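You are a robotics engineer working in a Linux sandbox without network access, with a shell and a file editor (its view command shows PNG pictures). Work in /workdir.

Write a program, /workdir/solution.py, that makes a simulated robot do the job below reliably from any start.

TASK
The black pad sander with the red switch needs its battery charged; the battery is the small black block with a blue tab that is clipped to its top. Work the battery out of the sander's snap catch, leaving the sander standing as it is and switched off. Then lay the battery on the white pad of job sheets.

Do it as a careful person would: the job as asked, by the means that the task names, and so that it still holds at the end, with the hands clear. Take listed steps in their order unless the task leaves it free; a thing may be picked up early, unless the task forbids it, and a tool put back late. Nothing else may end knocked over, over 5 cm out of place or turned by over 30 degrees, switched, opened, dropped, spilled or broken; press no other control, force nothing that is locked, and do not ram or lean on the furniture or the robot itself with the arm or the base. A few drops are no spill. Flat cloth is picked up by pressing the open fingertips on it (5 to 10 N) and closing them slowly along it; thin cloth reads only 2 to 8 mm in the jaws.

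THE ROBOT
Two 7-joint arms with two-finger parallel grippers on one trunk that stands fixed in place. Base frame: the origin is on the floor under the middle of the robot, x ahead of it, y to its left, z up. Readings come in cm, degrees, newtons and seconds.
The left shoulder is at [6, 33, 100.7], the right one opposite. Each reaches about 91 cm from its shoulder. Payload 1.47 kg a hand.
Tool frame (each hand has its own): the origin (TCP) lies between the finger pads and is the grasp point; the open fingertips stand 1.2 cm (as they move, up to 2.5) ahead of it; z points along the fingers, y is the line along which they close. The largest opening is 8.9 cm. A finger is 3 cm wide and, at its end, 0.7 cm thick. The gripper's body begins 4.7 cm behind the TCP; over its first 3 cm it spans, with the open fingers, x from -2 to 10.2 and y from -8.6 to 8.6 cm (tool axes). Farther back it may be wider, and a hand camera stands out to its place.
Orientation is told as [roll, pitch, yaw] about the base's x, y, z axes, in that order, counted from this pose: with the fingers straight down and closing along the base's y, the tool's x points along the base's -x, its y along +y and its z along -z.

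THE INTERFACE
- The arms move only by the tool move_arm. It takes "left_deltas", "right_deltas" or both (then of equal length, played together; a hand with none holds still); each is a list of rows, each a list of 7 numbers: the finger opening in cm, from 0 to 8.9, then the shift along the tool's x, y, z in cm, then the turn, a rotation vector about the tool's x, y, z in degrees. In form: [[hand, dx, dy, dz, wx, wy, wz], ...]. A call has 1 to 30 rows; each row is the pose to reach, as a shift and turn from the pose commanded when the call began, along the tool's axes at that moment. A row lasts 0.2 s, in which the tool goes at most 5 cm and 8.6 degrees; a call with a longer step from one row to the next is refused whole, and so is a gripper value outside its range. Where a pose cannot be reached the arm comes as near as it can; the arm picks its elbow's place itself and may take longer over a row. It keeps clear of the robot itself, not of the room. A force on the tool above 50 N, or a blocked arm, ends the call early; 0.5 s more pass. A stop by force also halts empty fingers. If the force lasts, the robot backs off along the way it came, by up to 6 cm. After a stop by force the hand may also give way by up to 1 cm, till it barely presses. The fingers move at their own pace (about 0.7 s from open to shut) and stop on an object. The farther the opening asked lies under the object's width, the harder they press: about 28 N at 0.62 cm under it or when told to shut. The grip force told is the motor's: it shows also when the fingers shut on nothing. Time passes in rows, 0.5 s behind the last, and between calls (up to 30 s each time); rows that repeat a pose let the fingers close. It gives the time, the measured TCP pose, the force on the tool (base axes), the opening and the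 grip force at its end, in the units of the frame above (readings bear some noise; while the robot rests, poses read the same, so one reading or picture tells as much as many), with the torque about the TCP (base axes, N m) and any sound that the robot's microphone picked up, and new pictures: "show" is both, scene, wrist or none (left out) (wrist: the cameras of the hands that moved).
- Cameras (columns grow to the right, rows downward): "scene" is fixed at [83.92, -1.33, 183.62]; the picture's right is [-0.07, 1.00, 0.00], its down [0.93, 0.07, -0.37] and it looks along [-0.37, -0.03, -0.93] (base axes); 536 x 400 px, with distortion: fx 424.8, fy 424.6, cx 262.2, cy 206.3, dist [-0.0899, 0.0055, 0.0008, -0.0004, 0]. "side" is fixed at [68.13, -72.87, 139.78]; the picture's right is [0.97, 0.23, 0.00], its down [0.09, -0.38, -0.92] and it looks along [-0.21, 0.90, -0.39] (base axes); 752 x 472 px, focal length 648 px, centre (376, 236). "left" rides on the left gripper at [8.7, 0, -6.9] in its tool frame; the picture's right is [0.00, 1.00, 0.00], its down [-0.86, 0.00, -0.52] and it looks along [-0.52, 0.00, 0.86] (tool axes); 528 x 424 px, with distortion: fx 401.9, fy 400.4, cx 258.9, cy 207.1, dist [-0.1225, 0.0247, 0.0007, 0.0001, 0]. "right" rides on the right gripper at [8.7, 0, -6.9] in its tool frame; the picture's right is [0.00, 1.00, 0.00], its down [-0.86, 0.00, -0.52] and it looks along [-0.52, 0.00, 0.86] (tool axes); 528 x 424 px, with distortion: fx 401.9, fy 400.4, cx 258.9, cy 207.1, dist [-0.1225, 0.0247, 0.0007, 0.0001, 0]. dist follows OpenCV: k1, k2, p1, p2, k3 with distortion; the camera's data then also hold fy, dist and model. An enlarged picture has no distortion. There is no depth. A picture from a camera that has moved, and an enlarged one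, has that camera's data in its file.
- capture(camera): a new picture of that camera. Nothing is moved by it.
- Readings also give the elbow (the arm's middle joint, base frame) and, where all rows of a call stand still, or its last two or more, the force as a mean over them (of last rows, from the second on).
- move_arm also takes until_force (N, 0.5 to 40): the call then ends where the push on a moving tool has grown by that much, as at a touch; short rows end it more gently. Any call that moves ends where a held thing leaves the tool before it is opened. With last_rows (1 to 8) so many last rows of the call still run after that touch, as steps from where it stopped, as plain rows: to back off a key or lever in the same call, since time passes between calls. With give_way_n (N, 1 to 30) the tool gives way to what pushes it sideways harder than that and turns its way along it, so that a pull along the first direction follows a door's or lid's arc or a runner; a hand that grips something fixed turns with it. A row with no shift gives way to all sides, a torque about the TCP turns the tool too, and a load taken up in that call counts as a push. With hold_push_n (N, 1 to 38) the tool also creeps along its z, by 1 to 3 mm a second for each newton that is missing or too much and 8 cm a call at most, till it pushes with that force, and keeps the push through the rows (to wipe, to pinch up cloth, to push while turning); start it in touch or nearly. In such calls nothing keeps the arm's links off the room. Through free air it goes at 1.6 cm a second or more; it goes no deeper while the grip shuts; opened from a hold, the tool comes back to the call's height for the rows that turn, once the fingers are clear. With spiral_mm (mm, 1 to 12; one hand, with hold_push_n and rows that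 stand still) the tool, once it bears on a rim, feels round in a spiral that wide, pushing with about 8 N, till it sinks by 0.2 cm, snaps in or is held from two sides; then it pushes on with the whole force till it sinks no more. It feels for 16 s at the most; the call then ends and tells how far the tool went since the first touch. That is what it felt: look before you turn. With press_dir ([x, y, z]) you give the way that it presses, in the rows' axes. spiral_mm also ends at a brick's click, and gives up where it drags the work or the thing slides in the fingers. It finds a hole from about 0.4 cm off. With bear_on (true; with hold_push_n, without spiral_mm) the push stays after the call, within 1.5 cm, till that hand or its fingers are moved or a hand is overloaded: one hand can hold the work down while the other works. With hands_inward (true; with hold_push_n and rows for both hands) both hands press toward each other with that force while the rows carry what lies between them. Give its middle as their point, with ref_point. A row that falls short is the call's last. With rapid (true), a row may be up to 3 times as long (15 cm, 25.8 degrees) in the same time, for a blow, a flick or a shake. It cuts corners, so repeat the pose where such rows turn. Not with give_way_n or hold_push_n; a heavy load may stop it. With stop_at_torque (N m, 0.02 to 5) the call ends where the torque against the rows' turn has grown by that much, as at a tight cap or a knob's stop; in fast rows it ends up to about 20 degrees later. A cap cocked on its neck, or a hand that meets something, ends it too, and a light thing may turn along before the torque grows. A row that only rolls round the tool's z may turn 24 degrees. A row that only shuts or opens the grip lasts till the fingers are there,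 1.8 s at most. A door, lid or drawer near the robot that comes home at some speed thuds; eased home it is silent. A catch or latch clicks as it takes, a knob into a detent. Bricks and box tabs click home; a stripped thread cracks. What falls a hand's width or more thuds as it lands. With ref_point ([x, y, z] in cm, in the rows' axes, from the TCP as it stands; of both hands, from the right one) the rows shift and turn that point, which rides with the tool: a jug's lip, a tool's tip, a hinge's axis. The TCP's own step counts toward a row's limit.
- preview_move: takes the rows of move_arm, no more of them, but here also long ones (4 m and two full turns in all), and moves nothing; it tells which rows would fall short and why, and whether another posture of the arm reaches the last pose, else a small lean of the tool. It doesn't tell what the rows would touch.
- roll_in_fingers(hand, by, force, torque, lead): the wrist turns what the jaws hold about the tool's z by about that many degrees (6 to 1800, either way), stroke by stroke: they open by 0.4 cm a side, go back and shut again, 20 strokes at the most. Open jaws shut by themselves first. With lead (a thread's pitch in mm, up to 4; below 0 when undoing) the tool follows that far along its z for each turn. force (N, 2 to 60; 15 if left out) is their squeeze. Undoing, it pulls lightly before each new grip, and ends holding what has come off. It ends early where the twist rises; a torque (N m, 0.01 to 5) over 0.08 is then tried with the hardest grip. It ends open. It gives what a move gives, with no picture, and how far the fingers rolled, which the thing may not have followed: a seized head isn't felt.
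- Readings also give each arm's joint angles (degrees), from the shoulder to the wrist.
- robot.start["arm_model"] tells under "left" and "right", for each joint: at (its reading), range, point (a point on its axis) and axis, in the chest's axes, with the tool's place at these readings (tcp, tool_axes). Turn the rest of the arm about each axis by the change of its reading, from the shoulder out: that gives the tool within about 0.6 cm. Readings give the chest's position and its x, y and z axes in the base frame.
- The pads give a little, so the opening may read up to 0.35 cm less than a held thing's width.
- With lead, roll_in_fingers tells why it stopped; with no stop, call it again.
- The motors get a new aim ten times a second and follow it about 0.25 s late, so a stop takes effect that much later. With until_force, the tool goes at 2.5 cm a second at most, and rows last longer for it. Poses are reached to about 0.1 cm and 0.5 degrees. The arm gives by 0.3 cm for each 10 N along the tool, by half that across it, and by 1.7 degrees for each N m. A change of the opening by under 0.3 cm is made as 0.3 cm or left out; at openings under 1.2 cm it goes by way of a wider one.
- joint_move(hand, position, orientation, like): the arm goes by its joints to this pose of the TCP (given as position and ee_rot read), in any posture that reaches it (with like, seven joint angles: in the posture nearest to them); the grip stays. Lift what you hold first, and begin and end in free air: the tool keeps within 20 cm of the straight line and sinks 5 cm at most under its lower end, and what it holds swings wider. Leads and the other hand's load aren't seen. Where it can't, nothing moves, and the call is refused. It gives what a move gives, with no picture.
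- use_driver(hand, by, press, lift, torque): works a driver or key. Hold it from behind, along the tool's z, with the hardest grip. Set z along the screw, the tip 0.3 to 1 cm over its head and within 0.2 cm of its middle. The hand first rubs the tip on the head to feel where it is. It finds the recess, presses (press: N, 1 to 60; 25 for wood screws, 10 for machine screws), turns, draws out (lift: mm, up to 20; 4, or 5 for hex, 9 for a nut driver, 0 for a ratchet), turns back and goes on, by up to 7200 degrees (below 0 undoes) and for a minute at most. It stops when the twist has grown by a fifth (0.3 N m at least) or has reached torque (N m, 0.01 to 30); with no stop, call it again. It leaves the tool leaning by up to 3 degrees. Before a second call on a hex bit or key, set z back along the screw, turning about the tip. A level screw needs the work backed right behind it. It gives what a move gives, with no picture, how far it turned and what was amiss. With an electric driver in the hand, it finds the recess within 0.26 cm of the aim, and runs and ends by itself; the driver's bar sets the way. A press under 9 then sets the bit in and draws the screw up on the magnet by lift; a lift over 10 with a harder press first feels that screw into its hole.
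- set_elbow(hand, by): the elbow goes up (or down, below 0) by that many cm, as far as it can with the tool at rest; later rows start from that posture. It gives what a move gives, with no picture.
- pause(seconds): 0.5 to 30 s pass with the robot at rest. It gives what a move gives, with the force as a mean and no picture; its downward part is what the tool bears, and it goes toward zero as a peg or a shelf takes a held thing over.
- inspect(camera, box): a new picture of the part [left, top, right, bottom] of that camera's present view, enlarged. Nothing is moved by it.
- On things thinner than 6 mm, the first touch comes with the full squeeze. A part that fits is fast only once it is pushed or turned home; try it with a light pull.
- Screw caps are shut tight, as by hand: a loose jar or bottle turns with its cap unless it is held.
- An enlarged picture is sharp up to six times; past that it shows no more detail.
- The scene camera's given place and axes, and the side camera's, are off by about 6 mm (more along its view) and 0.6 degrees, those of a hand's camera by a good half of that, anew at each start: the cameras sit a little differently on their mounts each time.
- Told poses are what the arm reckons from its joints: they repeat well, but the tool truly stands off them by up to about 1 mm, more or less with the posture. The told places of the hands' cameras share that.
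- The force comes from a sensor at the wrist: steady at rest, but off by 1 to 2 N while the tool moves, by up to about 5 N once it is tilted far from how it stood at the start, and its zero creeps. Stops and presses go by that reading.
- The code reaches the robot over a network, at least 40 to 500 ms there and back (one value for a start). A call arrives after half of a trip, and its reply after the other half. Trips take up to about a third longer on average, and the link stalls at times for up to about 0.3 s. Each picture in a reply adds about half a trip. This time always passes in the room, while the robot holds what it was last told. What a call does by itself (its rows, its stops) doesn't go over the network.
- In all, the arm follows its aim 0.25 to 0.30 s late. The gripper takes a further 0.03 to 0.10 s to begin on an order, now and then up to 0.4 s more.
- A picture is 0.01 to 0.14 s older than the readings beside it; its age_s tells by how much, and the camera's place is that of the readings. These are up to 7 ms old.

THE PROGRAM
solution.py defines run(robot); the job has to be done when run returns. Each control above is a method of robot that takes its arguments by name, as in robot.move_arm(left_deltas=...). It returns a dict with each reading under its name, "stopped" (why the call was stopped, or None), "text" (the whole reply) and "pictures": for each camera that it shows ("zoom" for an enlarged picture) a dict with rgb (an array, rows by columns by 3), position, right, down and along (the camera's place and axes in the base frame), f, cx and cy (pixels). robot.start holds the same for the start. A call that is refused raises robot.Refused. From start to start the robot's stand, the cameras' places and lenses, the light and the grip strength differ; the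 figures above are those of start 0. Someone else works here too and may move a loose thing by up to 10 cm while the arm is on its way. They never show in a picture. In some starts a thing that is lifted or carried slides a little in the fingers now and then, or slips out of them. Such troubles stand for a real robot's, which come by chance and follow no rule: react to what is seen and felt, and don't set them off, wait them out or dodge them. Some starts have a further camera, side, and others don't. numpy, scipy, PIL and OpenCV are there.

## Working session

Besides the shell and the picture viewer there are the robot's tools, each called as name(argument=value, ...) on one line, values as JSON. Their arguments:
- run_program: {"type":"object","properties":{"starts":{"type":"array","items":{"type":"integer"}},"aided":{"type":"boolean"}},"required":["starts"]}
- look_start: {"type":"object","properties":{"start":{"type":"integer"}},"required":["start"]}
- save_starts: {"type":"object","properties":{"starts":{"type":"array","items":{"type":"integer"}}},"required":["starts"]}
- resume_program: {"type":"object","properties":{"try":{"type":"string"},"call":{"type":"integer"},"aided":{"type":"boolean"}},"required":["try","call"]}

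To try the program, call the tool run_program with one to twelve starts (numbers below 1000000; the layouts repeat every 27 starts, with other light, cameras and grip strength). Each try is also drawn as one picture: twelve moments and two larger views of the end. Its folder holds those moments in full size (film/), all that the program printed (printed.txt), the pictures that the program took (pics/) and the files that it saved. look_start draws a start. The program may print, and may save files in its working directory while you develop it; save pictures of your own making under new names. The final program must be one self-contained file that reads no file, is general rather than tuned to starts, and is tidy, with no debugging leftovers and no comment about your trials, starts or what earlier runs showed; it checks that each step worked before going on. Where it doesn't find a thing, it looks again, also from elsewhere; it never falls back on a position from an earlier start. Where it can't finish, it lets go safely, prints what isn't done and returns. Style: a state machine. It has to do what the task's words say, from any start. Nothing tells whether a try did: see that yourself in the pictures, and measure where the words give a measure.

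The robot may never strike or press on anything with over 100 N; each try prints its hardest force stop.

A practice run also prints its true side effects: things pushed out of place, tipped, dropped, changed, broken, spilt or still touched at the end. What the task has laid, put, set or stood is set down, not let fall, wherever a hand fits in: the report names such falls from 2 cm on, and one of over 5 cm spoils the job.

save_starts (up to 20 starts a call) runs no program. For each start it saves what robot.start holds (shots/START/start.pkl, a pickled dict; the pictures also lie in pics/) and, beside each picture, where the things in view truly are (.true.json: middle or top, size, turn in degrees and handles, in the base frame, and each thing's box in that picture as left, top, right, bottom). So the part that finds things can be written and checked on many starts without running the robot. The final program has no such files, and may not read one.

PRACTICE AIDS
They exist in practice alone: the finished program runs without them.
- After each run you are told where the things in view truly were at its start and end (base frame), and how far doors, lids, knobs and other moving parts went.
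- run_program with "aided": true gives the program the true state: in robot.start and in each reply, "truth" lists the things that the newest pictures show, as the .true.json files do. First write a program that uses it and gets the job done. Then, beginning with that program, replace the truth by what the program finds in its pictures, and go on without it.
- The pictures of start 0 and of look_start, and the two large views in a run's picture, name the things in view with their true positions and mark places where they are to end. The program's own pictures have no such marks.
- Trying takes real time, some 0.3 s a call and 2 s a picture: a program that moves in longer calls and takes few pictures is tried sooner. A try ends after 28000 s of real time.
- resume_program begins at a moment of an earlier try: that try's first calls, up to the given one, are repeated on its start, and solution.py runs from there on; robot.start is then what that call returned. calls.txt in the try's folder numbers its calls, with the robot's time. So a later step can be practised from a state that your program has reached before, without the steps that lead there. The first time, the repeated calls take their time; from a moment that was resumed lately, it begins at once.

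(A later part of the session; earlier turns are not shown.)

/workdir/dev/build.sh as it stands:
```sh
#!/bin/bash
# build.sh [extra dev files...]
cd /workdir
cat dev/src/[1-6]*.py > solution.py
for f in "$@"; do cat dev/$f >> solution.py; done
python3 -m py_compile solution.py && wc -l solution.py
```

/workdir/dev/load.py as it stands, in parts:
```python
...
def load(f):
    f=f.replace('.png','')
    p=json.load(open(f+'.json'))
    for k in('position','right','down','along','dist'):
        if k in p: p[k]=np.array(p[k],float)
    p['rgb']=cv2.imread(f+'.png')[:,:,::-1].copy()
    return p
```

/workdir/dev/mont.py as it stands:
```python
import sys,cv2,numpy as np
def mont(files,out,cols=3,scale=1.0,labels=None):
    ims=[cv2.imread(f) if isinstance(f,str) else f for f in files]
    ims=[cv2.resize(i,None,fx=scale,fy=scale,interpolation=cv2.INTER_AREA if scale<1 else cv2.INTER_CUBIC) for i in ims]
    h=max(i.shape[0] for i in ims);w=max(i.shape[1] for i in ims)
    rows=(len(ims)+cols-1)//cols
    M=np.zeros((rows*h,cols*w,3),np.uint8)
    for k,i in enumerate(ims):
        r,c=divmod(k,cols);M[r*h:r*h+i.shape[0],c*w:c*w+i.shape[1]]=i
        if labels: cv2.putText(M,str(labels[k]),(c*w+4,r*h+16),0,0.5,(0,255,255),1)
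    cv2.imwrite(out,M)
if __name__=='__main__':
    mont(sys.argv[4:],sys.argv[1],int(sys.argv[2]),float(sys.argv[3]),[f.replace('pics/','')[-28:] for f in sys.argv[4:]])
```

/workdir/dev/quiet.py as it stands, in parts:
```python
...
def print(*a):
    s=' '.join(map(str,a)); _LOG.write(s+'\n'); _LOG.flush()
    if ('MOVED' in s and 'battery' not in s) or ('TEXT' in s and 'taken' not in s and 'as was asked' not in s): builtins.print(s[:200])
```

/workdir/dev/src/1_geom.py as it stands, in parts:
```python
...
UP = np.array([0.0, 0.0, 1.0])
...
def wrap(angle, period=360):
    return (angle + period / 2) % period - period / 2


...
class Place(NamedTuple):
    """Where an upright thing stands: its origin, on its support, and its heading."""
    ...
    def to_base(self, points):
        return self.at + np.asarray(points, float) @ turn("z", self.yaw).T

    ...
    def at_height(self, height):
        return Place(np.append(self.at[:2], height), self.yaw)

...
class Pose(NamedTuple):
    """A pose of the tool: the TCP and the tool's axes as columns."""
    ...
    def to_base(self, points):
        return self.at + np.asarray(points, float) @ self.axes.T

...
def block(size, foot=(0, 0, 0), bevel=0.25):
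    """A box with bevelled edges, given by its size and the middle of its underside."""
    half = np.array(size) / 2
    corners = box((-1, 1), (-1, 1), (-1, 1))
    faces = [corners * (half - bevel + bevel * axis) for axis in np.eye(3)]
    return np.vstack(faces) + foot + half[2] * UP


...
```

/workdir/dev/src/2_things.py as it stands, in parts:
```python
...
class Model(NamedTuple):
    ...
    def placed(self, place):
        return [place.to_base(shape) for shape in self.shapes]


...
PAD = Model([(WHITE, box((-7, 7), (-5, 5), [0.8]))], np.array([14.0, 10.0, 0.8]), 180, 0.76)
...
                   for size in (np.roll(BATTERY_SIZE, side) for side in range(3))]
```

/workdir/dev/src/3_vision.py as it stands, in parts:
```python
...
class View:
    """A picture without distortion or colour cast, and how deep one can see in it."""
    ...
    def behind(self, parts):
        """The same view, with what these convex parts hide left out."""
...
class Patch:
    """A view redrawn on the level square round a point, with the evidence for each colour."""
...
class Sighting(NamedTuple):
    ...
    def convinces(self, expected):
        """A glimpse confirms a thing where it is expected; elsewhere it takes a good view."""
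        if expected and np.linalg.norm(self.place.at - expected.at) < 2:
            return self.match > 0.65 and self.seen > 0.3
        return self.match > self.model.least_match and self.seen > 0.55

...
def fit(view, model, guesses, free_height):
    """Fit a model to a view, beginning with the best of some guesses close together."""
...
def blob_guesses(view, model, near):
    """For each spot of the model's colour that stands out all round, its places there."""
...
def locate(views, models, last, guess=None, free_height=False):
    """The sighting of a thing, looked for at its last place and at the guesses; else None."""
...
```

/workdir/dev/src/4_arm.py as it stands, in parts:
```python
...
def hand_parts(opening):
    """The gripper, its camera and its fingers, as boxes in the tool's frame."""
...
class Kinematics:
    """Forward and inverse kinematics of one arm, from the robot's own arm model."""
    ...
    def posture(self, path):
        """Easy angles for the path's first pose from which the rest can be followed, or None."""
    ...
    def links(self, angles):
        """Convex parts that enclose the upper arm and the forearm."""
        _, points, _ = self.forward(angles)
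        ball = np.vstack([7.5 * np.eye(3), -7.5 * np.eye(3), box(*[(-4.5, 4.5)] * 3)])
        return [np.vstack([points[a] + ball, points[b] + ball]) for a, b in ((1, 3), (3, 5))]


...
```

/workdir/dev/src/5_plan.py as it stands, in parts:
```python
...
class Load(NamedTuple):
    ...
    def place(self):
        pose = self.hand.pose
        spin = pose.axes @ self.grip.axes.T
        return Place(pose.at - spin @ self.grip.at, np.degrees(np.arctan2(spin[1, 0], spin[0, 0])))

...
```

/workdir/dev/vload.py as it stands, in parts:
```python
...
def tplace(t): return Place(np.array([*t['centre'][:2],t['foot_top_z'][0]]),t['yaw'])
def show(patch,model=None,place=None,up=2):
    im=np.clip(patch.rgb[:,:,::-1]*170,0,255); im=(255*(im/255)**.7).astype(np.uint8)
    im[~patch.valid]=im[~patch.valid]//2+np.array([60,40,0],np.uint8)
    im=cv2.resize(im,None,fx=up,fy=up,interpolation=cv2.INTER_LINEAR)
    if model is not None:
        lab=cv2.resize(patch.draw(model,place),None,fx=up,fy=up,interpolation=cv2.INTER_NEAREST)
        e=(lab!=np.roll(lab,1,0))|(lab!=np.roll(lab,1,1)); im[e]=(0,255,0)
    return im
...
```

run_program(starts=[2001,2002,2003,2004,2005,2006,2007,2008,2009,2010,2011,2012])

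```text
start 2001: the program ran to its end; ended at 57 s after 37 calls; force stops 0; side effects: none; picture: runs/012_start2001/film.png
truly, at the start (base frame, cm): pad sander middle [66.0, -9.5, 98.1], turned -45.0 degrees; sander battery middle [62.7, -6.1, 103.4], turned -45.0 degrees; pad of job sheets middle [77.8, 4.3, 92.4], turned -135.0 degrees; sander switch middle [66.8, -10.2, 104.6], slid to 0.0 (shut 0.0, open 1.0)
truly, at the end (base frame, cm): pad sander middle [66.0, -9.4, 98.1], turned -45.0 degrees; sander battery middle [78.2, 4.6, 94.5], turned -45.0 degrees; pad of job sheets middle [77.8, 4.3, 92.4], turned -135.0 degrees; sander switch middle [66.7, -10.1, 104.6], slid to 0.0 (shut 0.0, open 1.0)
truly, parts that move: sander switch slides from 0 (shut) to 10 (open) mm: 0 at the start, 0 to 0 on the way, 0 at the end
   0.0 s  find the sander and the pad
   0.0 s  bring the hands near the sander
   9.1 s  line the hands up with the sander
  13.9 s  take hold of the sander
  21.7 s  grip the battery
  28.5 s  pull the battery out of the catch
  32.4 s  carry the battery to the pad
  40.5 s  see the pad under the battery
  40.5 s  set the battery down
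  49.9 s  find where the battery lies
Done: the battery lies on the pad.

start 2002: the program ran to its end; ended at 68 s after 37 calls; force stops 0; side effects: none; picture: runs/012_start2002/film.png
truly, at the start (base frame, cm): pad sander middle [62.5, -5.9, 98.1], turned -45.0 degrees; sander battery middle [59.1, -2.5, 103.4], turned -45.0 degrees; pad of job sheets middle [74.2, 7.8, 92.4], turned -135.0 degrees; sander switch middle [63.2, -6.6, 104.6], slid to 0.0 (shut 0.0, open 1.0)
truly, at the end (base frame, cm): pad sander middle [62.4, -6.1, 98.1], turned -45.0 degrees; sander battery middle [74.1, 7.8, 94.5], turned -45.0 degrees; pad of job sheets middle [74.2, 7.8, 92.4], turned -135.0 degrees; sander switch middle [63.1, -6.8, 104.6], slid to 0.0 (shut 0.0, open 1.0)
truly, parts that move: sander switch slides from 0 (shut) to 10 (open) mm: 0 at the start, 0 to 0 on the way, 0 at the end
   0.0 s  find the sander and the pad
   0.0 s  bring the hands near the sander
  11.2 s  line the hands up with the sander
  16.7 s  take hold of the sander
  24.8 s  grip the battery
  32.5 s  pull the battery out of the catch
  36.6 s  carry the battery to the pad
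  47.5 s  see the pad under the battery
  47.5 s  set the battery down
  58.6 s  find where the battery lies
Done: the battery lies on the pad.

start 2003: the program ran to its end; ended at 54 s after 37 calls; force stops 0; side effects: none; picture: runs/012_start2003/film.png
truly, at the start (base frame, cm): pad sander middle [59.0, -9.5, 98.1], turned -45.0 degrees; sander battery middle [55.6, -6.1, 103.4], turned -45.0 degrees; pad of job sheets middle [70.7, 4.3, 92.4], turned -135.0 degrees; sander switch middle [59.7, -10.2, 104.6], slid to 0.0 (shut 0.0, open 1.0)
truly, at the end (base frame, cm): pad sander middle [58.8, -9.6, 98.1], turned -45.0 degrees; sander battery middle [70.8, 4.4, 94.5], turned -45.0 degrees; pad of job sheets middle [70.7, 4.3, 92.4], turned -135.0 degrees; sander switch middle [59.5, -10.3, 104.6], slid to 0.0 (shut 0.0, open 1.0)
truly, parts that move: sander switch slides from 0 (shut) to 10 (open) mm: 0 at the start, 0 to 0 on the way, 0 at the end; fan filter louvre turns from 0 (shut) to 80 (open) degrees: -0 at the start, -0 to -0 on the way, -0 at the end
   0.0 s  find the sander and the pad
   0.0 s  bring the hands near the sander
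   9.3 s  line the hands up with the sander
  13.0 s  take hold of the sander
  19.4 s  grip the battery
  26.2 s  pull the battery out of the catch
  30.1 s  carry the battery to the pad
  38.5 s  see the pad under the battery
  38.5 s  set the battery down
  47.2 s  find where the battery lies
Done: the battery lies on the pad.

start 2004: the program ran to its end; ended at 53 s after 37 calls; force stops 0; side effects: none; picture: runs/012_start2004/film.png
truly, at the start (base frame, cm): pad sander middle [66.0, -9.5, 98.1], turned -45.0 degrees; sander battery middle [62.7, -6.1, 103.4], turned -45.0 degrees; pad of job sheets middle [77.8, 4.3, 92.4], turned -135.0 degrees; sander switch middle [66.8, -10.2, 104.6], slid to 0.0 (shut 0.0, open 1.0)
truly, at the end (base frame, cm): pad sander middle [66.0, -9.5, 98.1], turned -45.0 degrees; sander battery middle [77.3, 3.9, 94.5], turned -45.0 degrees; pad of job sheets middle [77.8, 4.3, 92.4], turned -135.0 degrees; sander switch middle [66.7, -10.2, 104.6], slid to 0.0 (shut 0.0, open 1.0)
truly, parts that move: sander switch slides from 0 (shut) to 10 (open) mm: 0 at the start, 0 to 0 on the way, 0 at the end
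   0.0 s  find the sander and the pad
   0.0 s  bring the hands near the sander
   9.7 s  line the hands up with the sander
  13.4 s  take hold of the sander
  19.7 s  grip the battery
  26.3 s  pull the battery out of the catch
  30.1 s  carry the battery to the pad
  38.1 s  see the pad under the battery
  38.1 s  set the battery down
  46.0 s  find where the battery lies
Done: the battery lies on the pad.

start 2005: the program ran to its end; ended at 53 s after 37 calls; force stops 0; side effects: none; picture: runs/012_start2005/film.png
truly, at the start (base frame, cm): pad sander middle [62.5, -5.9, 98.1], turned -45.0 degrees; sander battery middle [59.1, -2.5, 103.4], turned -45.0 degrees; pad of job sheets middle [74.2, 7.8, 92.4], turned -135.0 degrees; sander switch middle [63.2, -6.6, 104.6], slid to 0.0 (shut 0.0, open 1.0); emergency stop middle [31.6, -51.6, 87.0], slid to 0.0 (shut 0.0, open 0.6)
truly, at the end (base frame, cm): pad sander middle [62.5, -5.9, 98.1], turned -45.0 degrees; sander battery middle [74.0, 7.8, 94.5], turned -44.0 degrees; pad of job sheets middle [74.2, 7.8, 92.4], turned -135.0 degrees; sander switch middle [63.2, -6.6, 104.6], slid to -0.0 (shut 0.0, open 1.0)
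truly, parts that move: sander switch slides from 0 (shut) to 10 (open) mm: 0 at the start, 0 to 0 on the way, -0 at the end; emergency stop slides from 0 (shut) to 6 (open) mm: 0 at the start, 0 to 0 on the way, 0 at the end
   0.0 s  find the sander and the pad
   0.0 s  bring the hands near the sander
   8.9 s  line the hands up with the sander
  12.5 s  take hold of the sander
  19.0 s  grip the battery
  25.8 s  pull the battery out of the catch
  29.6 s  carry the battery to the pad
  37.9 s  see the pad under the battery
  37.9 s  set the battery down
  46.4 s  find where the battery lies
Done: the battery lies on the pad.

start 2006: the program ran to its end; ended at 62 s after 37 calls; force stops 0; side effects: none; picture: runs/012_start2006/film.png
truly, at the start (base frame, cm): pad sander middle [59.0, -9.5, 98.1], turned -45.0 degrees; sander battery middle [55.6, -6.1, 103.4], turned -45.0 degrees; pad of job sheets middle [70.7, 4.3, 92.4], turned -135.0 degrees; sander switch middle [59.7, -10.2, 104.6], slid to 0.0 (shut 0.0, open 1.0)
truly, at the end (base frame, cm): pad sander middle [59.1, -9.3, 98.1], turned -45.0 degrees; sander battery middle [70.0, 4.7, 94.5], turned -43.0 degrees; pad of job sheets middle [70.7, 4.3, 92.4], turned -135.0 degrees; sander switch middle [59.8, -10.0, 104.6], slid to 0.0 (shut 0.0, open 1.0)
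truly, parts that move: sander switch slides from 0 (shut) to 10 (open) mm: 0 at the start, 0 to 0 on the way, 0 at the end
   0.0 s  find the sander and the pad
   0.0 s  bring the hands near the sander
  10.3 s  line the hands up with the sander
  15.2 s  take hold of the sander
  22.9 s  grip the battery
  30.4 s  pull the battery out of the catch
  34.5 s  carry the battery to the pad
  43.1 s  see the pad under the battery
  43.1 s  set the battery down
  53.3 s  find where the battery lies
Done: the battery lies on the pad.

start 2007: the program ran to its end; ended at 60 s after 37 calls; force stops 0; side effects: none; picture: runs/012_start2007/film.png
truly, at the start (base frame, cm): pad sander middle [62.5, -5.9, 98.1], turned -45.0 degrees; sander battery middle [59.1, -2.5, 103.4], turned -45.0 degrees; pad of job sheets middle [74.2, 7.8, 92.4], turned -135.0 degrees; sander switch middle [63.2, -6.6, 104.6], slid to 0.0 (shut 0.0, open 1.0)
truly, at the end (base frame, cm): pad sander middle [62.4, -6.0, 98.1], turned -45.0 degrees; sander battery middle [74.0, 7.8, 94.5], turned -45.0 degrees; pad of job sheets middle [74.2, 7.8, 92.4], turned -135.0 degrees; sander switch middle [63.1, -6.7, 104.6], slid to 0.0 (shut 0.0, open 1.0)
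truly, parts that move: sander switch slides from 0 (shut) to 10 (open) mm: 0 at the start, 0 to 0 on the way, 0 at the end
   0.0 s  find the sander and the pad
   0.0 s  bring the hands near the sander
  10.4 s  line the hands up with the sander
  15.2 s  take hold of the sander
  22.8 s  grip the battery
  30.0 s  pull the battery out of the catch
  34.0 s  carry the battery to the pad
  42.9 s  see the pad under the battery
  42.9 s  set the battery down
  52.1 s  find where the battery lies
Done: the battery lies on the pad.

start 2008: the program ran to its end; ended at 63 s after 37 calls; force stops 0; side effects: none; picture: runs/012_start2008/film.png
truly, at the start (base frame, cm): pad sander middle [59.0, -9.5, 98.1], turned -45.0 degrees; sander battery middle [55.6, -6.1, 103.4], turned -45.0 degrees; pad of job sheets middle [70.7, 4.3, 92.4], turned -135.0 degrees; sander switch middle [59.7, -10.2, 104.6], slid to 0.0 (shut 0.0, open 1.0)
truly, at the end (base frame, cm): pad sander middle [58.7, -9.7, 98.1], turned -45.0 degrees; sander battery middle [70.5, 4.5, 94.5], turned -45.0 degrees; pad of job sheets middle [70.7, 4.3, 92.4], turned -135.0 degrees; sander switch middle [59.4, -10.4, 104.6], slid to -0.0 (shut 0.0, open 1.0)
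truly, parts that move: sander switch slides from 0 (shut) to 10 (open) mm: 0 at the start, 0 to 0 on the way, -0 at the end
   0.0 s  find the sander and the pad
   0.0 s  bring the hands near the sander
  10.5 s  line the hands up with the sander
  16.4 s  take hold of the sander
  23.9 s  grip the battery
  31.1 s  pull the battery out of the catch
  35.1 s  carry the battery to the pad
  44.4 s  see the pad under the battery
  44.4 s  set the battery down
  54.7 s  find where the battery lies
Done: the battery lies on the pad.

start 2009: the program ran to its end; ended at 96 s after 68 calls; force stops 0; side effects: none; picture: runs/012_start2009/film.png
truly, at the start (base frame, cm): pad sander middle [62.5, -5.9, 98.1], turned -45.0 degrees; sander battery middle [59.1, -2.5, 103.4], turned -45.0 degrees; pad of job sheets middle [74.2, 7.8, 92.4], turned -135.0 degrees; sander switch middle [63.2, -6.6, 104.6], slid to 0.0 (shut 0.0, open 1.0)
truly, at the end (base frame, cm): pad sander middle [62.6, -5.8, 98.1], turned -45.0 degrees; sander battery middle [74.5, 7.7, 94.5], turned -44.0 degrees; pad of job sheets middle [74.2, 7.8, 92.4], turned -135.0 degrees; sander switch middle [63.3, -6.5, 104.6], slid to 0.0 (shut 0.0, open 1.0)
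truly, parts that move: sander switch slides from 0 (shut) to 10 (open) mm: 0 at the start, 0 to 0 on the way, 0 at the end
   0.0 s  find the sander and the pad
   0.0 s  bring the hands near the sander
  10.4 s  line the hands up with the sander
  15.0 s  take hold of the sander
  22.2 s  grip the battery
  29.1 s  pull the battery out of the catch
  33.1 s  carry the battery to the pad
  41.3 s  see the pad under the battery
  51.3 s  carry the battery to the pad
  51.3 s  carry the battery to the pad
  51.3 s  carry the battery to the pad
  51.3 s  carry the battery to the pad
  51.3 s  carry the battery to the pad
  51.3 s  carry the battery to the pad
  51.3 s  carry the battery to the pad
NOT DONE: the battery isn't known to lie on the pad; could not carry the battery to the pad (too many tries).

start 2010: the program ran to its end; ended at 59 s after 37 calls; force stops 0; side effects: none; picture: runs/012_start2010/film.png
truly, at the start (base frame, cm): pad sander middle [59.0, -9.5, 98.1], turned -45.0 degrees; sander battery middle [55.6, -6.1, 103.4], turned -45.0 degrees; pad of job sheets middle [70.7, 4.3, 92.4], turned -135.0 degrees; sander switch middle [59.7, -10.2, 104.6], slid to 0.0 (shut 0.0, open 1.0)
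truly, at the end (base frame, cm): pad sander middle [59.1, -9.3, 98.1], turned -44.0 degrees; sander battery middle [70.6, 4.4, 94.5], turned -45.0 degrees; pad of job sheets middle [70.7, 4.3, 92.4], turned -135.0 degrees; sander switch middle [59.8, -10.0, 104.6], slid to 0.0 (shut 0.0, open 1.0)
truly, parts that move: sander switch slides from 0 (shut) to 10 (open) mm: 0 at the start, 0 to 0 on the way, 0 at the end
   0.0 s  find the sander and the pad
   0.0 s  bring the hands near the sander
  10.1 s  line the hands up with the sander
  14.9 s  take hold of the sander
  22.8 s  grip the battery
  29.8 s  pull the battery out of the catch
  33.7 s  carry the battery to the pad
  41.8 s  see the pad under the battery
  41.8 s  set the battery down
  50.8 s  find where the battery lies
Done: the battery lies on the pad.

start 2011: the program ran to its end; ended at 53 s after 37 calls; force stops 0; side effects: none; picture: runs/012_start2011/film.png
truly, at the start (base frame, cm): pad sander middle [62.5, -5.9, 98.1], turned -45.0 degrees; sander battery middle [59.1, -2.5, 103.4], turned -45.0 degrees; pad of job sheets middle [74.2, 7.8, 92.4], turned -135.0 degrees; sander switch middle [63.2, -6.6, 104.6], slid to 0.0 (shut 0.0, open 1.0)
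truly, at the end (base frame, cm): pad sander middle [62.5, -5.8, 98.1], turned -45.0 degrees; sander battery middle [73.8, 7.8, 94.5], turned -45.0 degrees; pad of job sheets middle [74.2, 7.8, 92.4], turned -135.0 degrees; sander switch middle [63.3, -6.5, 104.6], slid to -0.0 (shut 0.0, open 1.0)
truly, parts that move: sander switch slides from 0 (shut) to 10 (open) mm: 0 at the start, 0 to 0 on the way, -0 at the end
   0.0 s  find the sander and the pad
   0.0 s  bring the hands near the sander
   8.9 s  line the hands up with the sander
  13.2 s  take hold of the sander
  20.6 s  grip the battery
  27.2 s  pull the battery out of the catch
  31.0 s  carry the battery to the pad
  38.8 s  see the pad under the battery
  38.8 s  set the battery down
  47.3 s  find where the battery lies
Done: the battery lies on the pad.

start 2012: the program ran to its end; ended at 68 s after 37 calls; force stops 0; side effects: none; picture: runs/012_start2012/film.png
truly, at the start (base frame, cm): pad sander middle [59.0, -9.5, 98.1], turned -45.0 degrees; sander battery middle [55.6, -6.1, 103.4], turned -45.0 degrees; pad of job sheets middle [70.7, 4.3, 92.4], turned -135.0 degrees; sander switch middle [59.7, -10.2, 104.6], slid to 0.0 (shut 0.0, open 1.0)
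truly, at the end (base frame, cm): pad sander middle [59.1, -9.4, 98.1], turned -45.0 degrees; sander battery middle [71.1, 4.9, 94.5], turned -45.0 degrees; pad of job sheets middle [70.7, 4.3, 92.4], turned -135.0 degrees; sander switch middle [59.8, -10.1, 104.6], slid to 0.0 (shut 0.0, open 1.0)
truly, parts that move: sander switch slides from 0 (shut) to 10 (open) mm: 0 at the start, 0 to 0 on the way, 0 at the end
   0.0 s  find the sander and the pad
   0.0 s  bring the hands near the sander
  11.4 s  line the hands up with the sander
  17.5 s  take hold of the sander
  26.5 s  grip the battery
  34.8 s  pull the battery out of the catch
  38.9 s  carry the battery to the pad
  48.4 s  see the pad under the battery
  48.4 s  set the battery down
  59.3 s  find where the battery lies
Done: the battery lies on the pad.
```

```bash
cd /workdir; sed -n 18,42p runs/012_start2009/calls.txt | cut -c1-150; ls runs/012_start2009/pics | grep png | head -40 | tr '\n' ' '; cat runs/012_start2009/pics/$(ls runs/012_start2009/pics | grep json | sed -n 16p)
```

```text
18 26.8 s move_arm
19 29.1 s move_arm
20 33.1 s move_arm
21 35.9 s move_arm
22 38.0 s move_arm
23 39.6 s move_arm
24 41.3 s move_arm
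25 41.5 s capture
26 41.9 s capture
27 42.2 s capture
28 42.7 s capture
29 44.7 s move_arm
30 46.4 s move_arm
31 51.3 s joint_move
32 51.6 s capture
33 51.9 s capture
34 52.2 s capture
35 52.6 s capture
36 55.5 s capture
37 55.8 s capture
38 56.1 s capture
39 56.5 s capture
40 59.3 s capture
41 59.6 s capture
42 59.9 s capture
000_left.png 000_right.png 000_scene.png 000_side.png 001_scene.png 002_right.png 003_left.png 004_side.png 008_scene.png 009_right.png 010_left.png 011_side.png 013_right.png 014_left.png 017_left.png 019_left.png 030_scene.png 031_right.png 032_left.png 033_side.png 038_scene.png 039_right.png 040_left.png 041_side.png 042_scene.png 043_right.png 044_left.png 045_side.png 046_scene.png 047_right.png 048_left.png 049_side.png 050_scene.png 051_right.png 052_left.png 053_side.png 054_scene.png 055_right.png 056_left.png 057_side.png {"position": [53.21, 3.34, 120.7], "right": [-0.7041, -0.7101, -0.0027], "down": [-0.6491, 0.6452, -0.4029], "along": [0.2878, -0.282, -0.9152], "f": 401.9, "cx": 258.9, "cy": 207.1, "fy": 400.4, "dist": [-0.1225, 0.0247, 0.0007, 0.0001, 0], "model": "radial", "age_s": 0.037}
```

```bash
cd /workdir/runs/012_start2009/pics && python3 ../../../dev/mont.py ../../../dev/m1.png 4 0.65 030_scene.png 031_right.png 032_left.png 033_side.png 038_scene.png 039_right.png 040_left.png 041_side.png; cd /workdir; dev/build.sh harness.py
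```

```text
1120 solution.py
```

View /workdir/dev/m1.png

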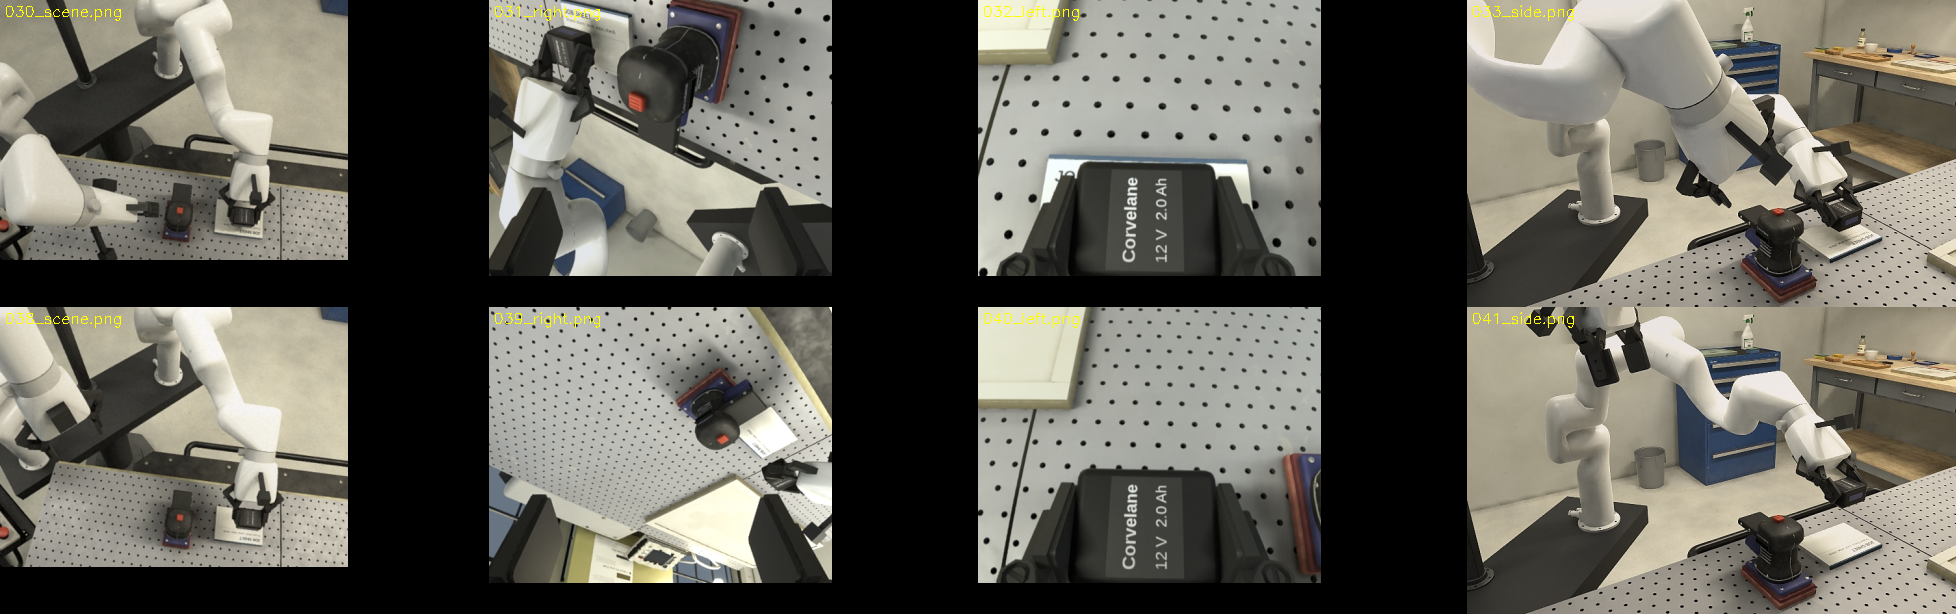

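run_program(starts=[2009], aided=true)

```text
start 2009: the program ran to its end; ended at 61 s after 37 calls; force stops 0; side effects: none; picture: runs/013_start2009/film.png
truly, at the start (base frame, cm): pad sander middle [62.5, -5.9, 98.1], turned -45.0 degrees; sander battery middle [59.1, -2.5, 103.4], turned -45.0 degrees; pad of job sheets middle [74.2, 7.8, 92.4], turned -135.0 degrees; sander switch middle [63.2, -6.6, 104.6], slid to 0.0 (shut 0.0, open 1.0)
truly, at the end (base frame, cm): pad sander middle [62.5, -5.8, 98.1], turned -45.0 degrees; sander battery middle [74.6, 7.7, 94.5], turned -43.0 degrees; pad of job sheets middle [74.2, 7.8, 92.4], turned -135.0 degrees; sander switch middle [63.3, -6.5, 104.6], slid to 0.0 (shut 0.0, open 1.0)
truly, parts that move: sander switch slides from 0 (shut) to 10 (open) mm: 0 at the start, 0 to 0 on the way, 0 at the end
FIND APPROACH ALIGN HOLD GRIP PULL CARRY AIM LAY CHECK Done: the battery lies on the pad. 60.7
```

```bash
cd /workdir/dev && cat > r1.py <<'E'
from vload import *
L=pickle.load(open('/workdir/runs/013_start2009/views.pkl','rb'))
def pic(n):
    p=json.load(open(f'/workdir/runs/012_start2009/pics/{n}.json')); p['rgb']=cv2.imread(f'/workdir/runs/012_start2009/pics/{n}.png')[:,:,::-1]; return p
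CAM_R=np.array([[0,1,0],[-.856,0,-.517],[-.517,0,.856]]).T
def pose(p):
    R=np.array([p['right'],p['down'],p['along']]).T@CAM_R.T; R=Rotation.from_matrix(R).as_matrix(); return Pose(np.array(p['position'])-R@[8.7,0,-6.9],R)
e=L['log'][12]; T=e['truth']; P=tplace(T['pad sander']); D=tplace(T['pad of job sheets'])
for names in (['030_scene','031_right','032_left','033_side'],['038_scene','039_right','040_left','041_side'],['042_scene','043_right','044_left','045_side']):
    ps=[pic(n) for n in names]; parts=[]
    for h,p,w in(('right',ps[1],8.9),('left',ps[2],6.2)):
        Q=pose(p); K=Kinematics(L['start'],h); q=K.posture([Q]); parts+=[Q.to_base(b) for b in hand_parts(w)]+K.links(q)
    B=Place(Q.at-2.7*UP,-45); M=LOOSE_BATTERIES[0]
    hid=BARE_SANDER.placed(P)+[np.vstack([*M.placed(B),B.at_height(92).to_base(block(M.size*(1,1,0)+(3,3,1)))])]
    vs=[View(p,parts).behind(hid) for p in ps]
    for n,v in zip(names,vs):
        ss=[fit(v,PAD,g,False) for g in [[D],*blob_guesses(v,PAD,P.at)]]
        print(n,*[f"{(s.place.at-D.at)[:2]} {wrap(s.place.yaw-D.yaw,180):.0f} {s.match:.2f}/{s.seen:.2f}{'*' if s.convinces(D) else ''} |" for i,s in enumerate(ss) if i==0 or s.match>.6])
    s=locate(vs,[PAD],D,lambda v:blob_guesses(v,PAD,P.at)); print('  ->',s and s.place, Q.at)
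E
python3 r1.py; grep -A3 carry ../runs/013_start2009/trace.txt | cut -c1-200
```

```text
030_scene [ 0.25 -0.5 ] 0 0.34/0.71 | [-30.59 -22.92] -1 0.60/0.53 | [-28.58 -20.85] -1 0.62/0.52 |
031_right [0.99 1.49] -2 0.61/0.34 |
032_left [-0.14  1.6 ] -8 0.49/0.34 |
033_side [0.13 0.  ] 0 0.55/0.59 |
  -> None [73.97  8.01 98.72]
038_scene [0.75 0.  ] 0 0.50/0.70 |
039_right [1.75 1.  ] -0 0.59/0.71 |
040_left [0. 0.] 0 0.00/0.00 | [25.05 -5.16] -90 0.76/0.60 |
041_side [1.13 1.  ] 0 0.60/0.60 |
  -> None [ 73.97   7.96 105.29]
042_scene [0.75 0.  ] 0 0.50/0.70 |
043_right [1.87 1.  ] 0 0.58/0.71 |
044_left [0. 0.] 0 0.00/0.00 | [25.05 -5.22] -90 0.76/0.60 |
045_side [1.13 1.  ] 0 0.60/0.60 |
  -> None [ 73.97   7.97 105.29]
  33.5 s  carry the battery to the pad
      move_arm 36.4 left [74.16, 8.16, 98.86] [-0.1, 55.3, 137.7] F[0.3, 0.2, -1.2] w6.24 J[ 36.  28. -21.  95.  85.  26. -91.] []
      move_arm 39.3 right [63.51, -7.07, 102.68] [-6.0, -10.1, 136.6] F[-0.1, 0.0, -0.1] w8.88 J[ 28.  33. -13.  64.  19.  84.  59.] []
      move_arm 40.9 right [63.8, -8.38, 109.55] [-6.1, -10.0, 136.6] F[0.0, -0.3, -0.2] w8.88 J[ 24.  38. -12.  43.  19.  99.  61.] []
```

```bash
cd /workdir/dev && cat >> r1.py <<'E'
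    ims=globals().setdefault('ims',[]); 
    if names[0]<'040':
      for v in vs:
        pa=Patch(v,D.at+([25,-5,0] if v is vs[2] and names[0]>'035' else 0),34,8); ims+=[show(pa,PAD,D,1),cv2.cvtColor((pa.shares[4]*pa.valid*255).astype(np.uint8),cv2.COLOR_GRAY2BGR)]
mont(ims,'m1.png',4,1.2)
E
python3 r1.py >/dev/null
```

```text
(no output)
```

View /workdir/dev/m1.png

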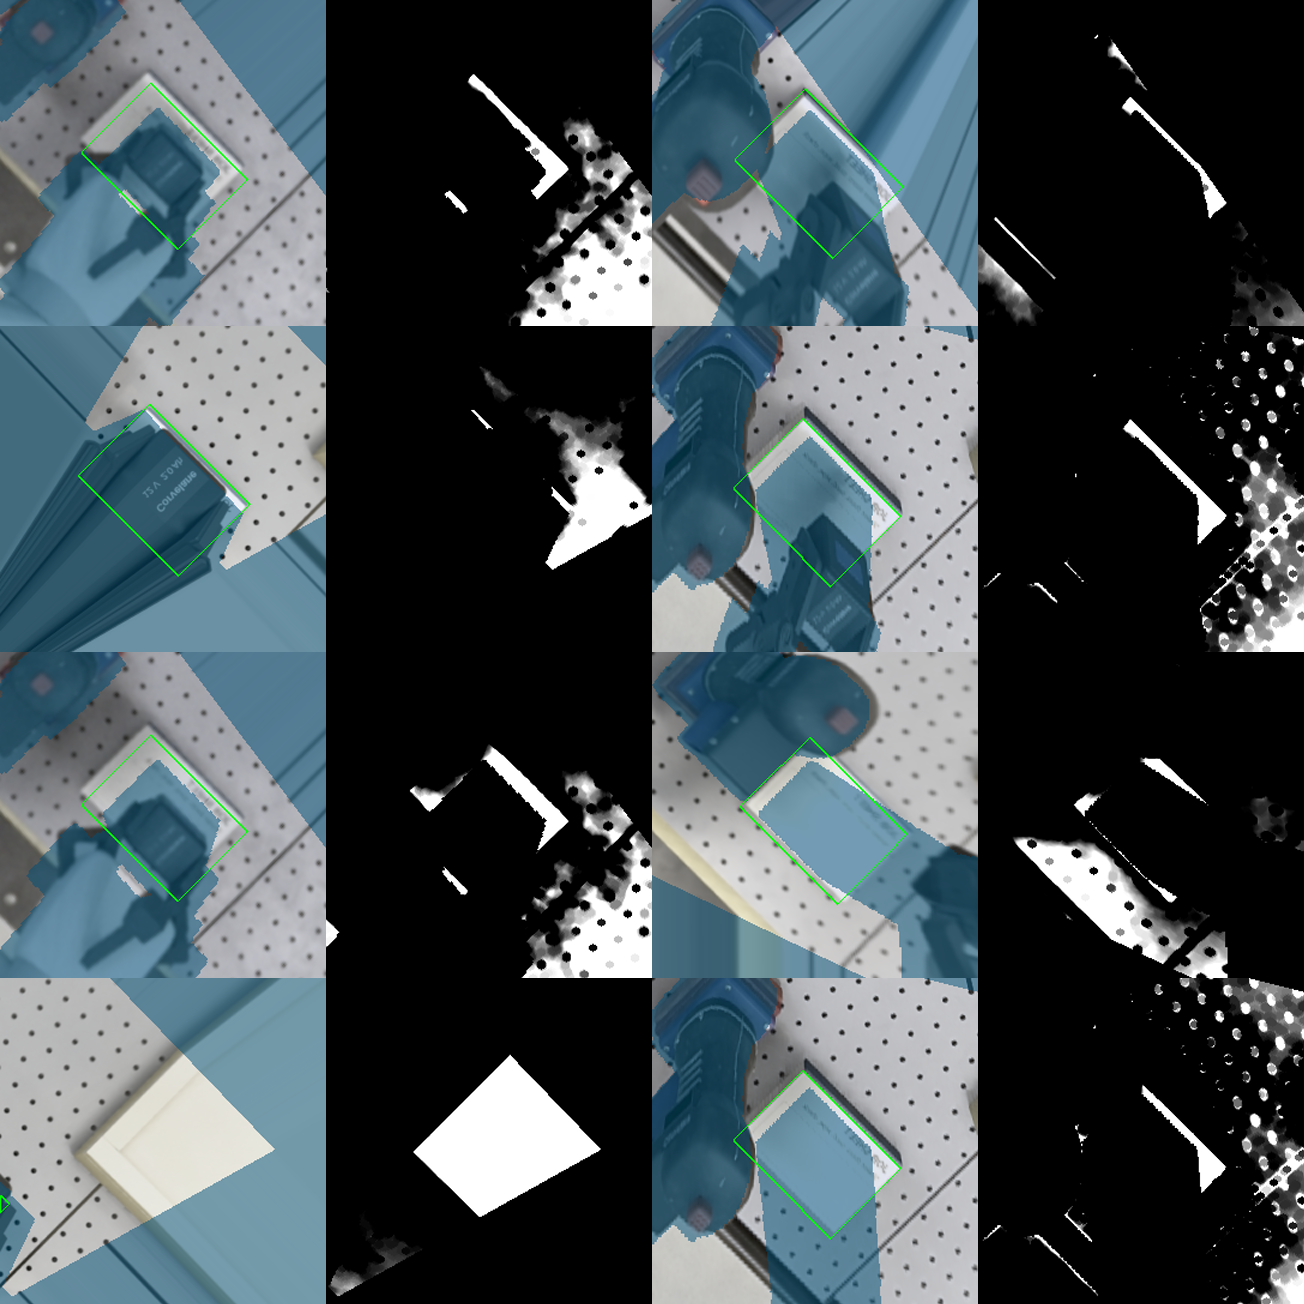

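```bash
cd /workdir; ls; ls dev dev/src; wc -l dev/src/*; cat dev/build.sh; cat dev/src/1_geom.py dev/src/2_things.py
```

```text
__pycache__
dev
pics
runs
shots
solution.py
start0
dev:
a1.py
build.sh
e1.py
e2.py
e3.py
e4.py
e5.py
harness.py
kin.py
lib.py
load.py
m1.png
m2.png
mont.py
ortho.py
p1.py
quiet.py
r1.py
sol_v1.py
src
summ.py
t_ik.py
v1.py
v2.py
v3.py
v4.py
v5.py
v6.py
v7.py
vis0.py
vload.py

dev/src:
1_geom.py
2_things.py
3_vision.py
4_arm.py
5_plan.py
6_job.py
  129 dev/src/1_geom.py
   54 dev/src/2_things.py
  241 dev/src/3_vision.py
  195 dev/src/4_arm.py
  135 dev/src/5_plan.py
  314 dev/src/6_job.py
 1068 total
#!/bin/bash
# build.sh [extra dev files...]
cd /workdir
cat dev/src/[1-6]*.py > solution.py
for f in "$@"; do cat dev/$f >> solution.py; done
python3 -m py_compile solution.py && wc -l solution.py
"""Take the battery off the pad sander and lay it on the pad of job sheets.

One hand steadies the sander by its head, the other pulls the battery straight up
out of the catch and sets it down.  Things are found by fitting outline models to
the pictures.  Lengths are in cm, angles in degrees, forces in newtons.
"""
import collections
import contextlib
import copy
import enum
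import itertools
from typing import NamedTuple

import cv2
import numpy as np
from scipy.spatial import ConvexHull, cKDTree
from scipy.spatial.transform import Rotation

# ---------------------------------------------------------------- geometry

UP = np.array([0.0, 0.0, 1.0])
DOWN_POSE = np.diag([-1.0, 1.0, -1.0])


def turn(axis, degrees):
    c, s = np.cos(np.radians(degrees)), np.sin(np.radians(degrees))
    return np.array({"x": [[1, 0, 0], [0, c, -s], [0, s, c]],
                     "y": [[c, 0, s], [0, 1, 0], [-s, 0, c]],
                     "z": [[c, -s, 0], [s, c, 0], [0, 0, 1]]}[axis])


def unit(vector):
    return np.asarray(vector, float) / np.linalg.norm(vector)


def wrap(angle, period=360):
    return (angle + period / 2) % period - period / 2


def ramp(value, low, high):
    return np.clip((value - low) / (high - low), 0, 1)


class Place(NamedTuple):
    """Where an upright thing stands: its origin, on its support, and its heading."""
    at: np.ndarray
    yaw: float

    def to_base(self, points):
        return self.at + np.asarray(points, float) @ turn("z", self.yaw).T

    def to_local(self, points):
        return (points - self.at) @ turn("z", self.yaw)

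    def at_height(self, height):
        return Place(np.append(self.at[:2], height), self.yaw)

    def differs(self, other, shift, angle):
        return (np.linalg.norm((self.at - other.at)[:2]) > shift
                or abs(wrap(self.yaw - other.yaw)) > angle)


class Pose(NamedTuple):
    """A pose of the tool: the TCP and the tool's axes as columns."""
    at: np.ndarray
    axes: np.ndarray

    def to_base(self, points):
        return self.at + np.asarray(points, float) @ self.axes.T

    def shifted(self, shift):
        return Pose(self.at + shift, self.axes)

    def back(self, distance):
        return self.shifted(-distance * self.axes[:, 2])

    def turn_to(self, other):
        """The rotation vector, in tool axes, that leads to the other pose."""
        return Rotation.from_matrix(self.axes.T @ other.axes).as_rotvec(degrees=True)

    def towards(self, other, share):
        spin = Rotation.from_rotvec(share * self.turn_to(other), degrees=True)
        return Pose(self.at + share * (other.at - self.at), self.axes @ spin.as_matrix())

    def steps_to(self, other, step, angle_step=6.0):
        return int(np.ceil(max(1, np.linalg.norm(other.at - self.at) / step,
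                               np.linalg.norm(self.turn_to(other)) / angle_step)))

    def line_to(self, other, count):
        return [self.towards(other, share) for share in np.linspace(0, 1, count + 1)[1:]]


def tool_axes(heading, pitch, roll=0.0):
    """Fingers down and camera toward the heading; pitch leans the wrist that way."""
    return turn("z", heading) @ turn("x", roll) @ turn("y", pitch) @ np.diag([1.0, -1, -1])


def box(xs, ys, zs):
    return np.array(list(itertools.product(xs, ys, zs)), float)


def loft(squareness, *sections):
    """A convex body through rounded-square sections (x, half length, half width, z)."""
    angles = np.radians(np.arange(0, 360, 15))
    c, s = np.cos(angles), np.sin(angles)
    radius = (np.abs(c) ** squareness + np.abs(s) ** squareness) ** (-1 / squareness)
    return np.vstack([np.column_stack([x + a * radius * c, b * radius * s, np.full(24, z)])
                      for x, a, b, z in sections])


def block(size, foot=(0, 0, 0), bevel=0.25):
    """A box with bevelled edges, given by its size and the middle of its underside."""
    half = np.array(size) / 2
    corners = box((-1, 1), (-1, 1), (-1, 1))
    faces = [corners * (half - bevel + bevel * axis) for axis in np.eye(3)]
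    return np.vstack(faces) + foot + half[2] * UP


def cloud(parts, spacing=0.8):
    """Points that fill convex parts."""
    points = []
    for part in parts:
        grid = box(*(np.linspace(low, high, int((high - low) / spacing) + 2)
                     for low, high in zip(part.min(0), part.max(0))))
        planes = ConvexHull(part).equations
        points += [part, grid[(grid @ planes[:, :3].T + planes[:, 3] < 0.01).all(1)]]
    return np.vstack(points)


# ---------------------------------------------------------------- the things

DARK, RED, SWITCH, WHITE = range(1, 5)


class Model(NamedTuple):
    """Convex parts with their colours, in the order in which they are drawn."""
    parts: list
    size: np.ndarray
    period: float       # the turn after which it looks the same
    least_match: float  # a poorer fit is something else

    @property
    def middle(self):
        return self.size[2] / 2 * UP

    @property
    def shapes(self):
        return [shape for _, shape in self.parts]

    def placed(self, place):
        return [place.to_base(shape) for shape in self.shapes]


# The sander's x runs from the battery to the nose.
SANDER_SIZE = np.array([14.4, 8.0, 13.1])
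HEAD_MIDDLE = np.array([1.7, -0.1, 10.0])
HEAD_WIDTH = 7.3
SWITCH_MIDDLE = np.array([1.05, 0.0, 12.7])
SWITCH_WIDTH = 1.6
BATTERY_SEAT = np.array([-4.75, 0.0, 9.7])
BATTERY_SIZE = np.array([5.0, 6.2, 3.4])

SANDER_BODY = [
    (RED, loft(14, (1.6, 5.6, 4.0, 0.0), (1.6, 5.6, 4.0, 1.0), (1.6, 5.4, 3.8, 1.7))),
    (DARK, loft(12, (1.6, 5.1, 3.6, 1.7), (1.6, 5.1, 3.6, 2.5))),
    (DARK, loft(2.6, (1.6, 3.6, 3.4, 2.5), (1.6, 3.6, 3.4, 3.8), (1.6, 2.9, 2.8, 5.3))),
    (DARK, loft(2, (0, 1.2, 1.2, -6.5), (0.3, 1.2, 1.2, -1.0)) @ turn("y", 90).T + 4.7 * UP),
    (DARK, loft(2.6, (1.6, 2.9, 2.8, 5.3), (1.6, 2.9, 2.8, 8.4))),
    (DARK, block((6.2, 5.2, 1.3), (-4.1, 0, 8.4))),
    (DARK, block((3.4, 1.0, 2.0), (1.6, -3.1, 8.0), 0.05)),
    (DARK, loft(2.6, (1.6, 3.0, 2.9, 8.2), (1.6, 3.6, 3.4, 9.3), (1.6, 3.7, 3.5, 10.6),
                (1.6, 3.2, 3.0, 11.7), (1.6, 1.9, 1.8, 12.3))),
]
SANDER_SWITCH = (SWITCH, block((1.7, 1.4, 0.8), SWITCH_MIDDLE - 0.45 * UP, 0.15))
SEATED_BATTERY = (DARK, block(BATTERY_SIZE, BATTERY_SEAT))

SANDER = Model([*SANDER_BODY, SEATED_BATTERY, SANDER_SWITCH], SANDER_SIZE, 360, 0.68)
BARE_SANDER = Model([*SANDER_BODY, SANDER_SWITCH], SANDER_SIZE, 360, 0.68)
PAD = Model([(WHITE, box((-7, 7), (-5, 5), [0.8]))], np.array([14.0, 10.0, 0.8]), 180, 0.76)
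LOOSE_BATTERIES = [Model([(DARK, block(size))], size, 180, 0.7)
                   for size in (np.roll(BATTERY_SIZE, side) for side in range(3))]
```

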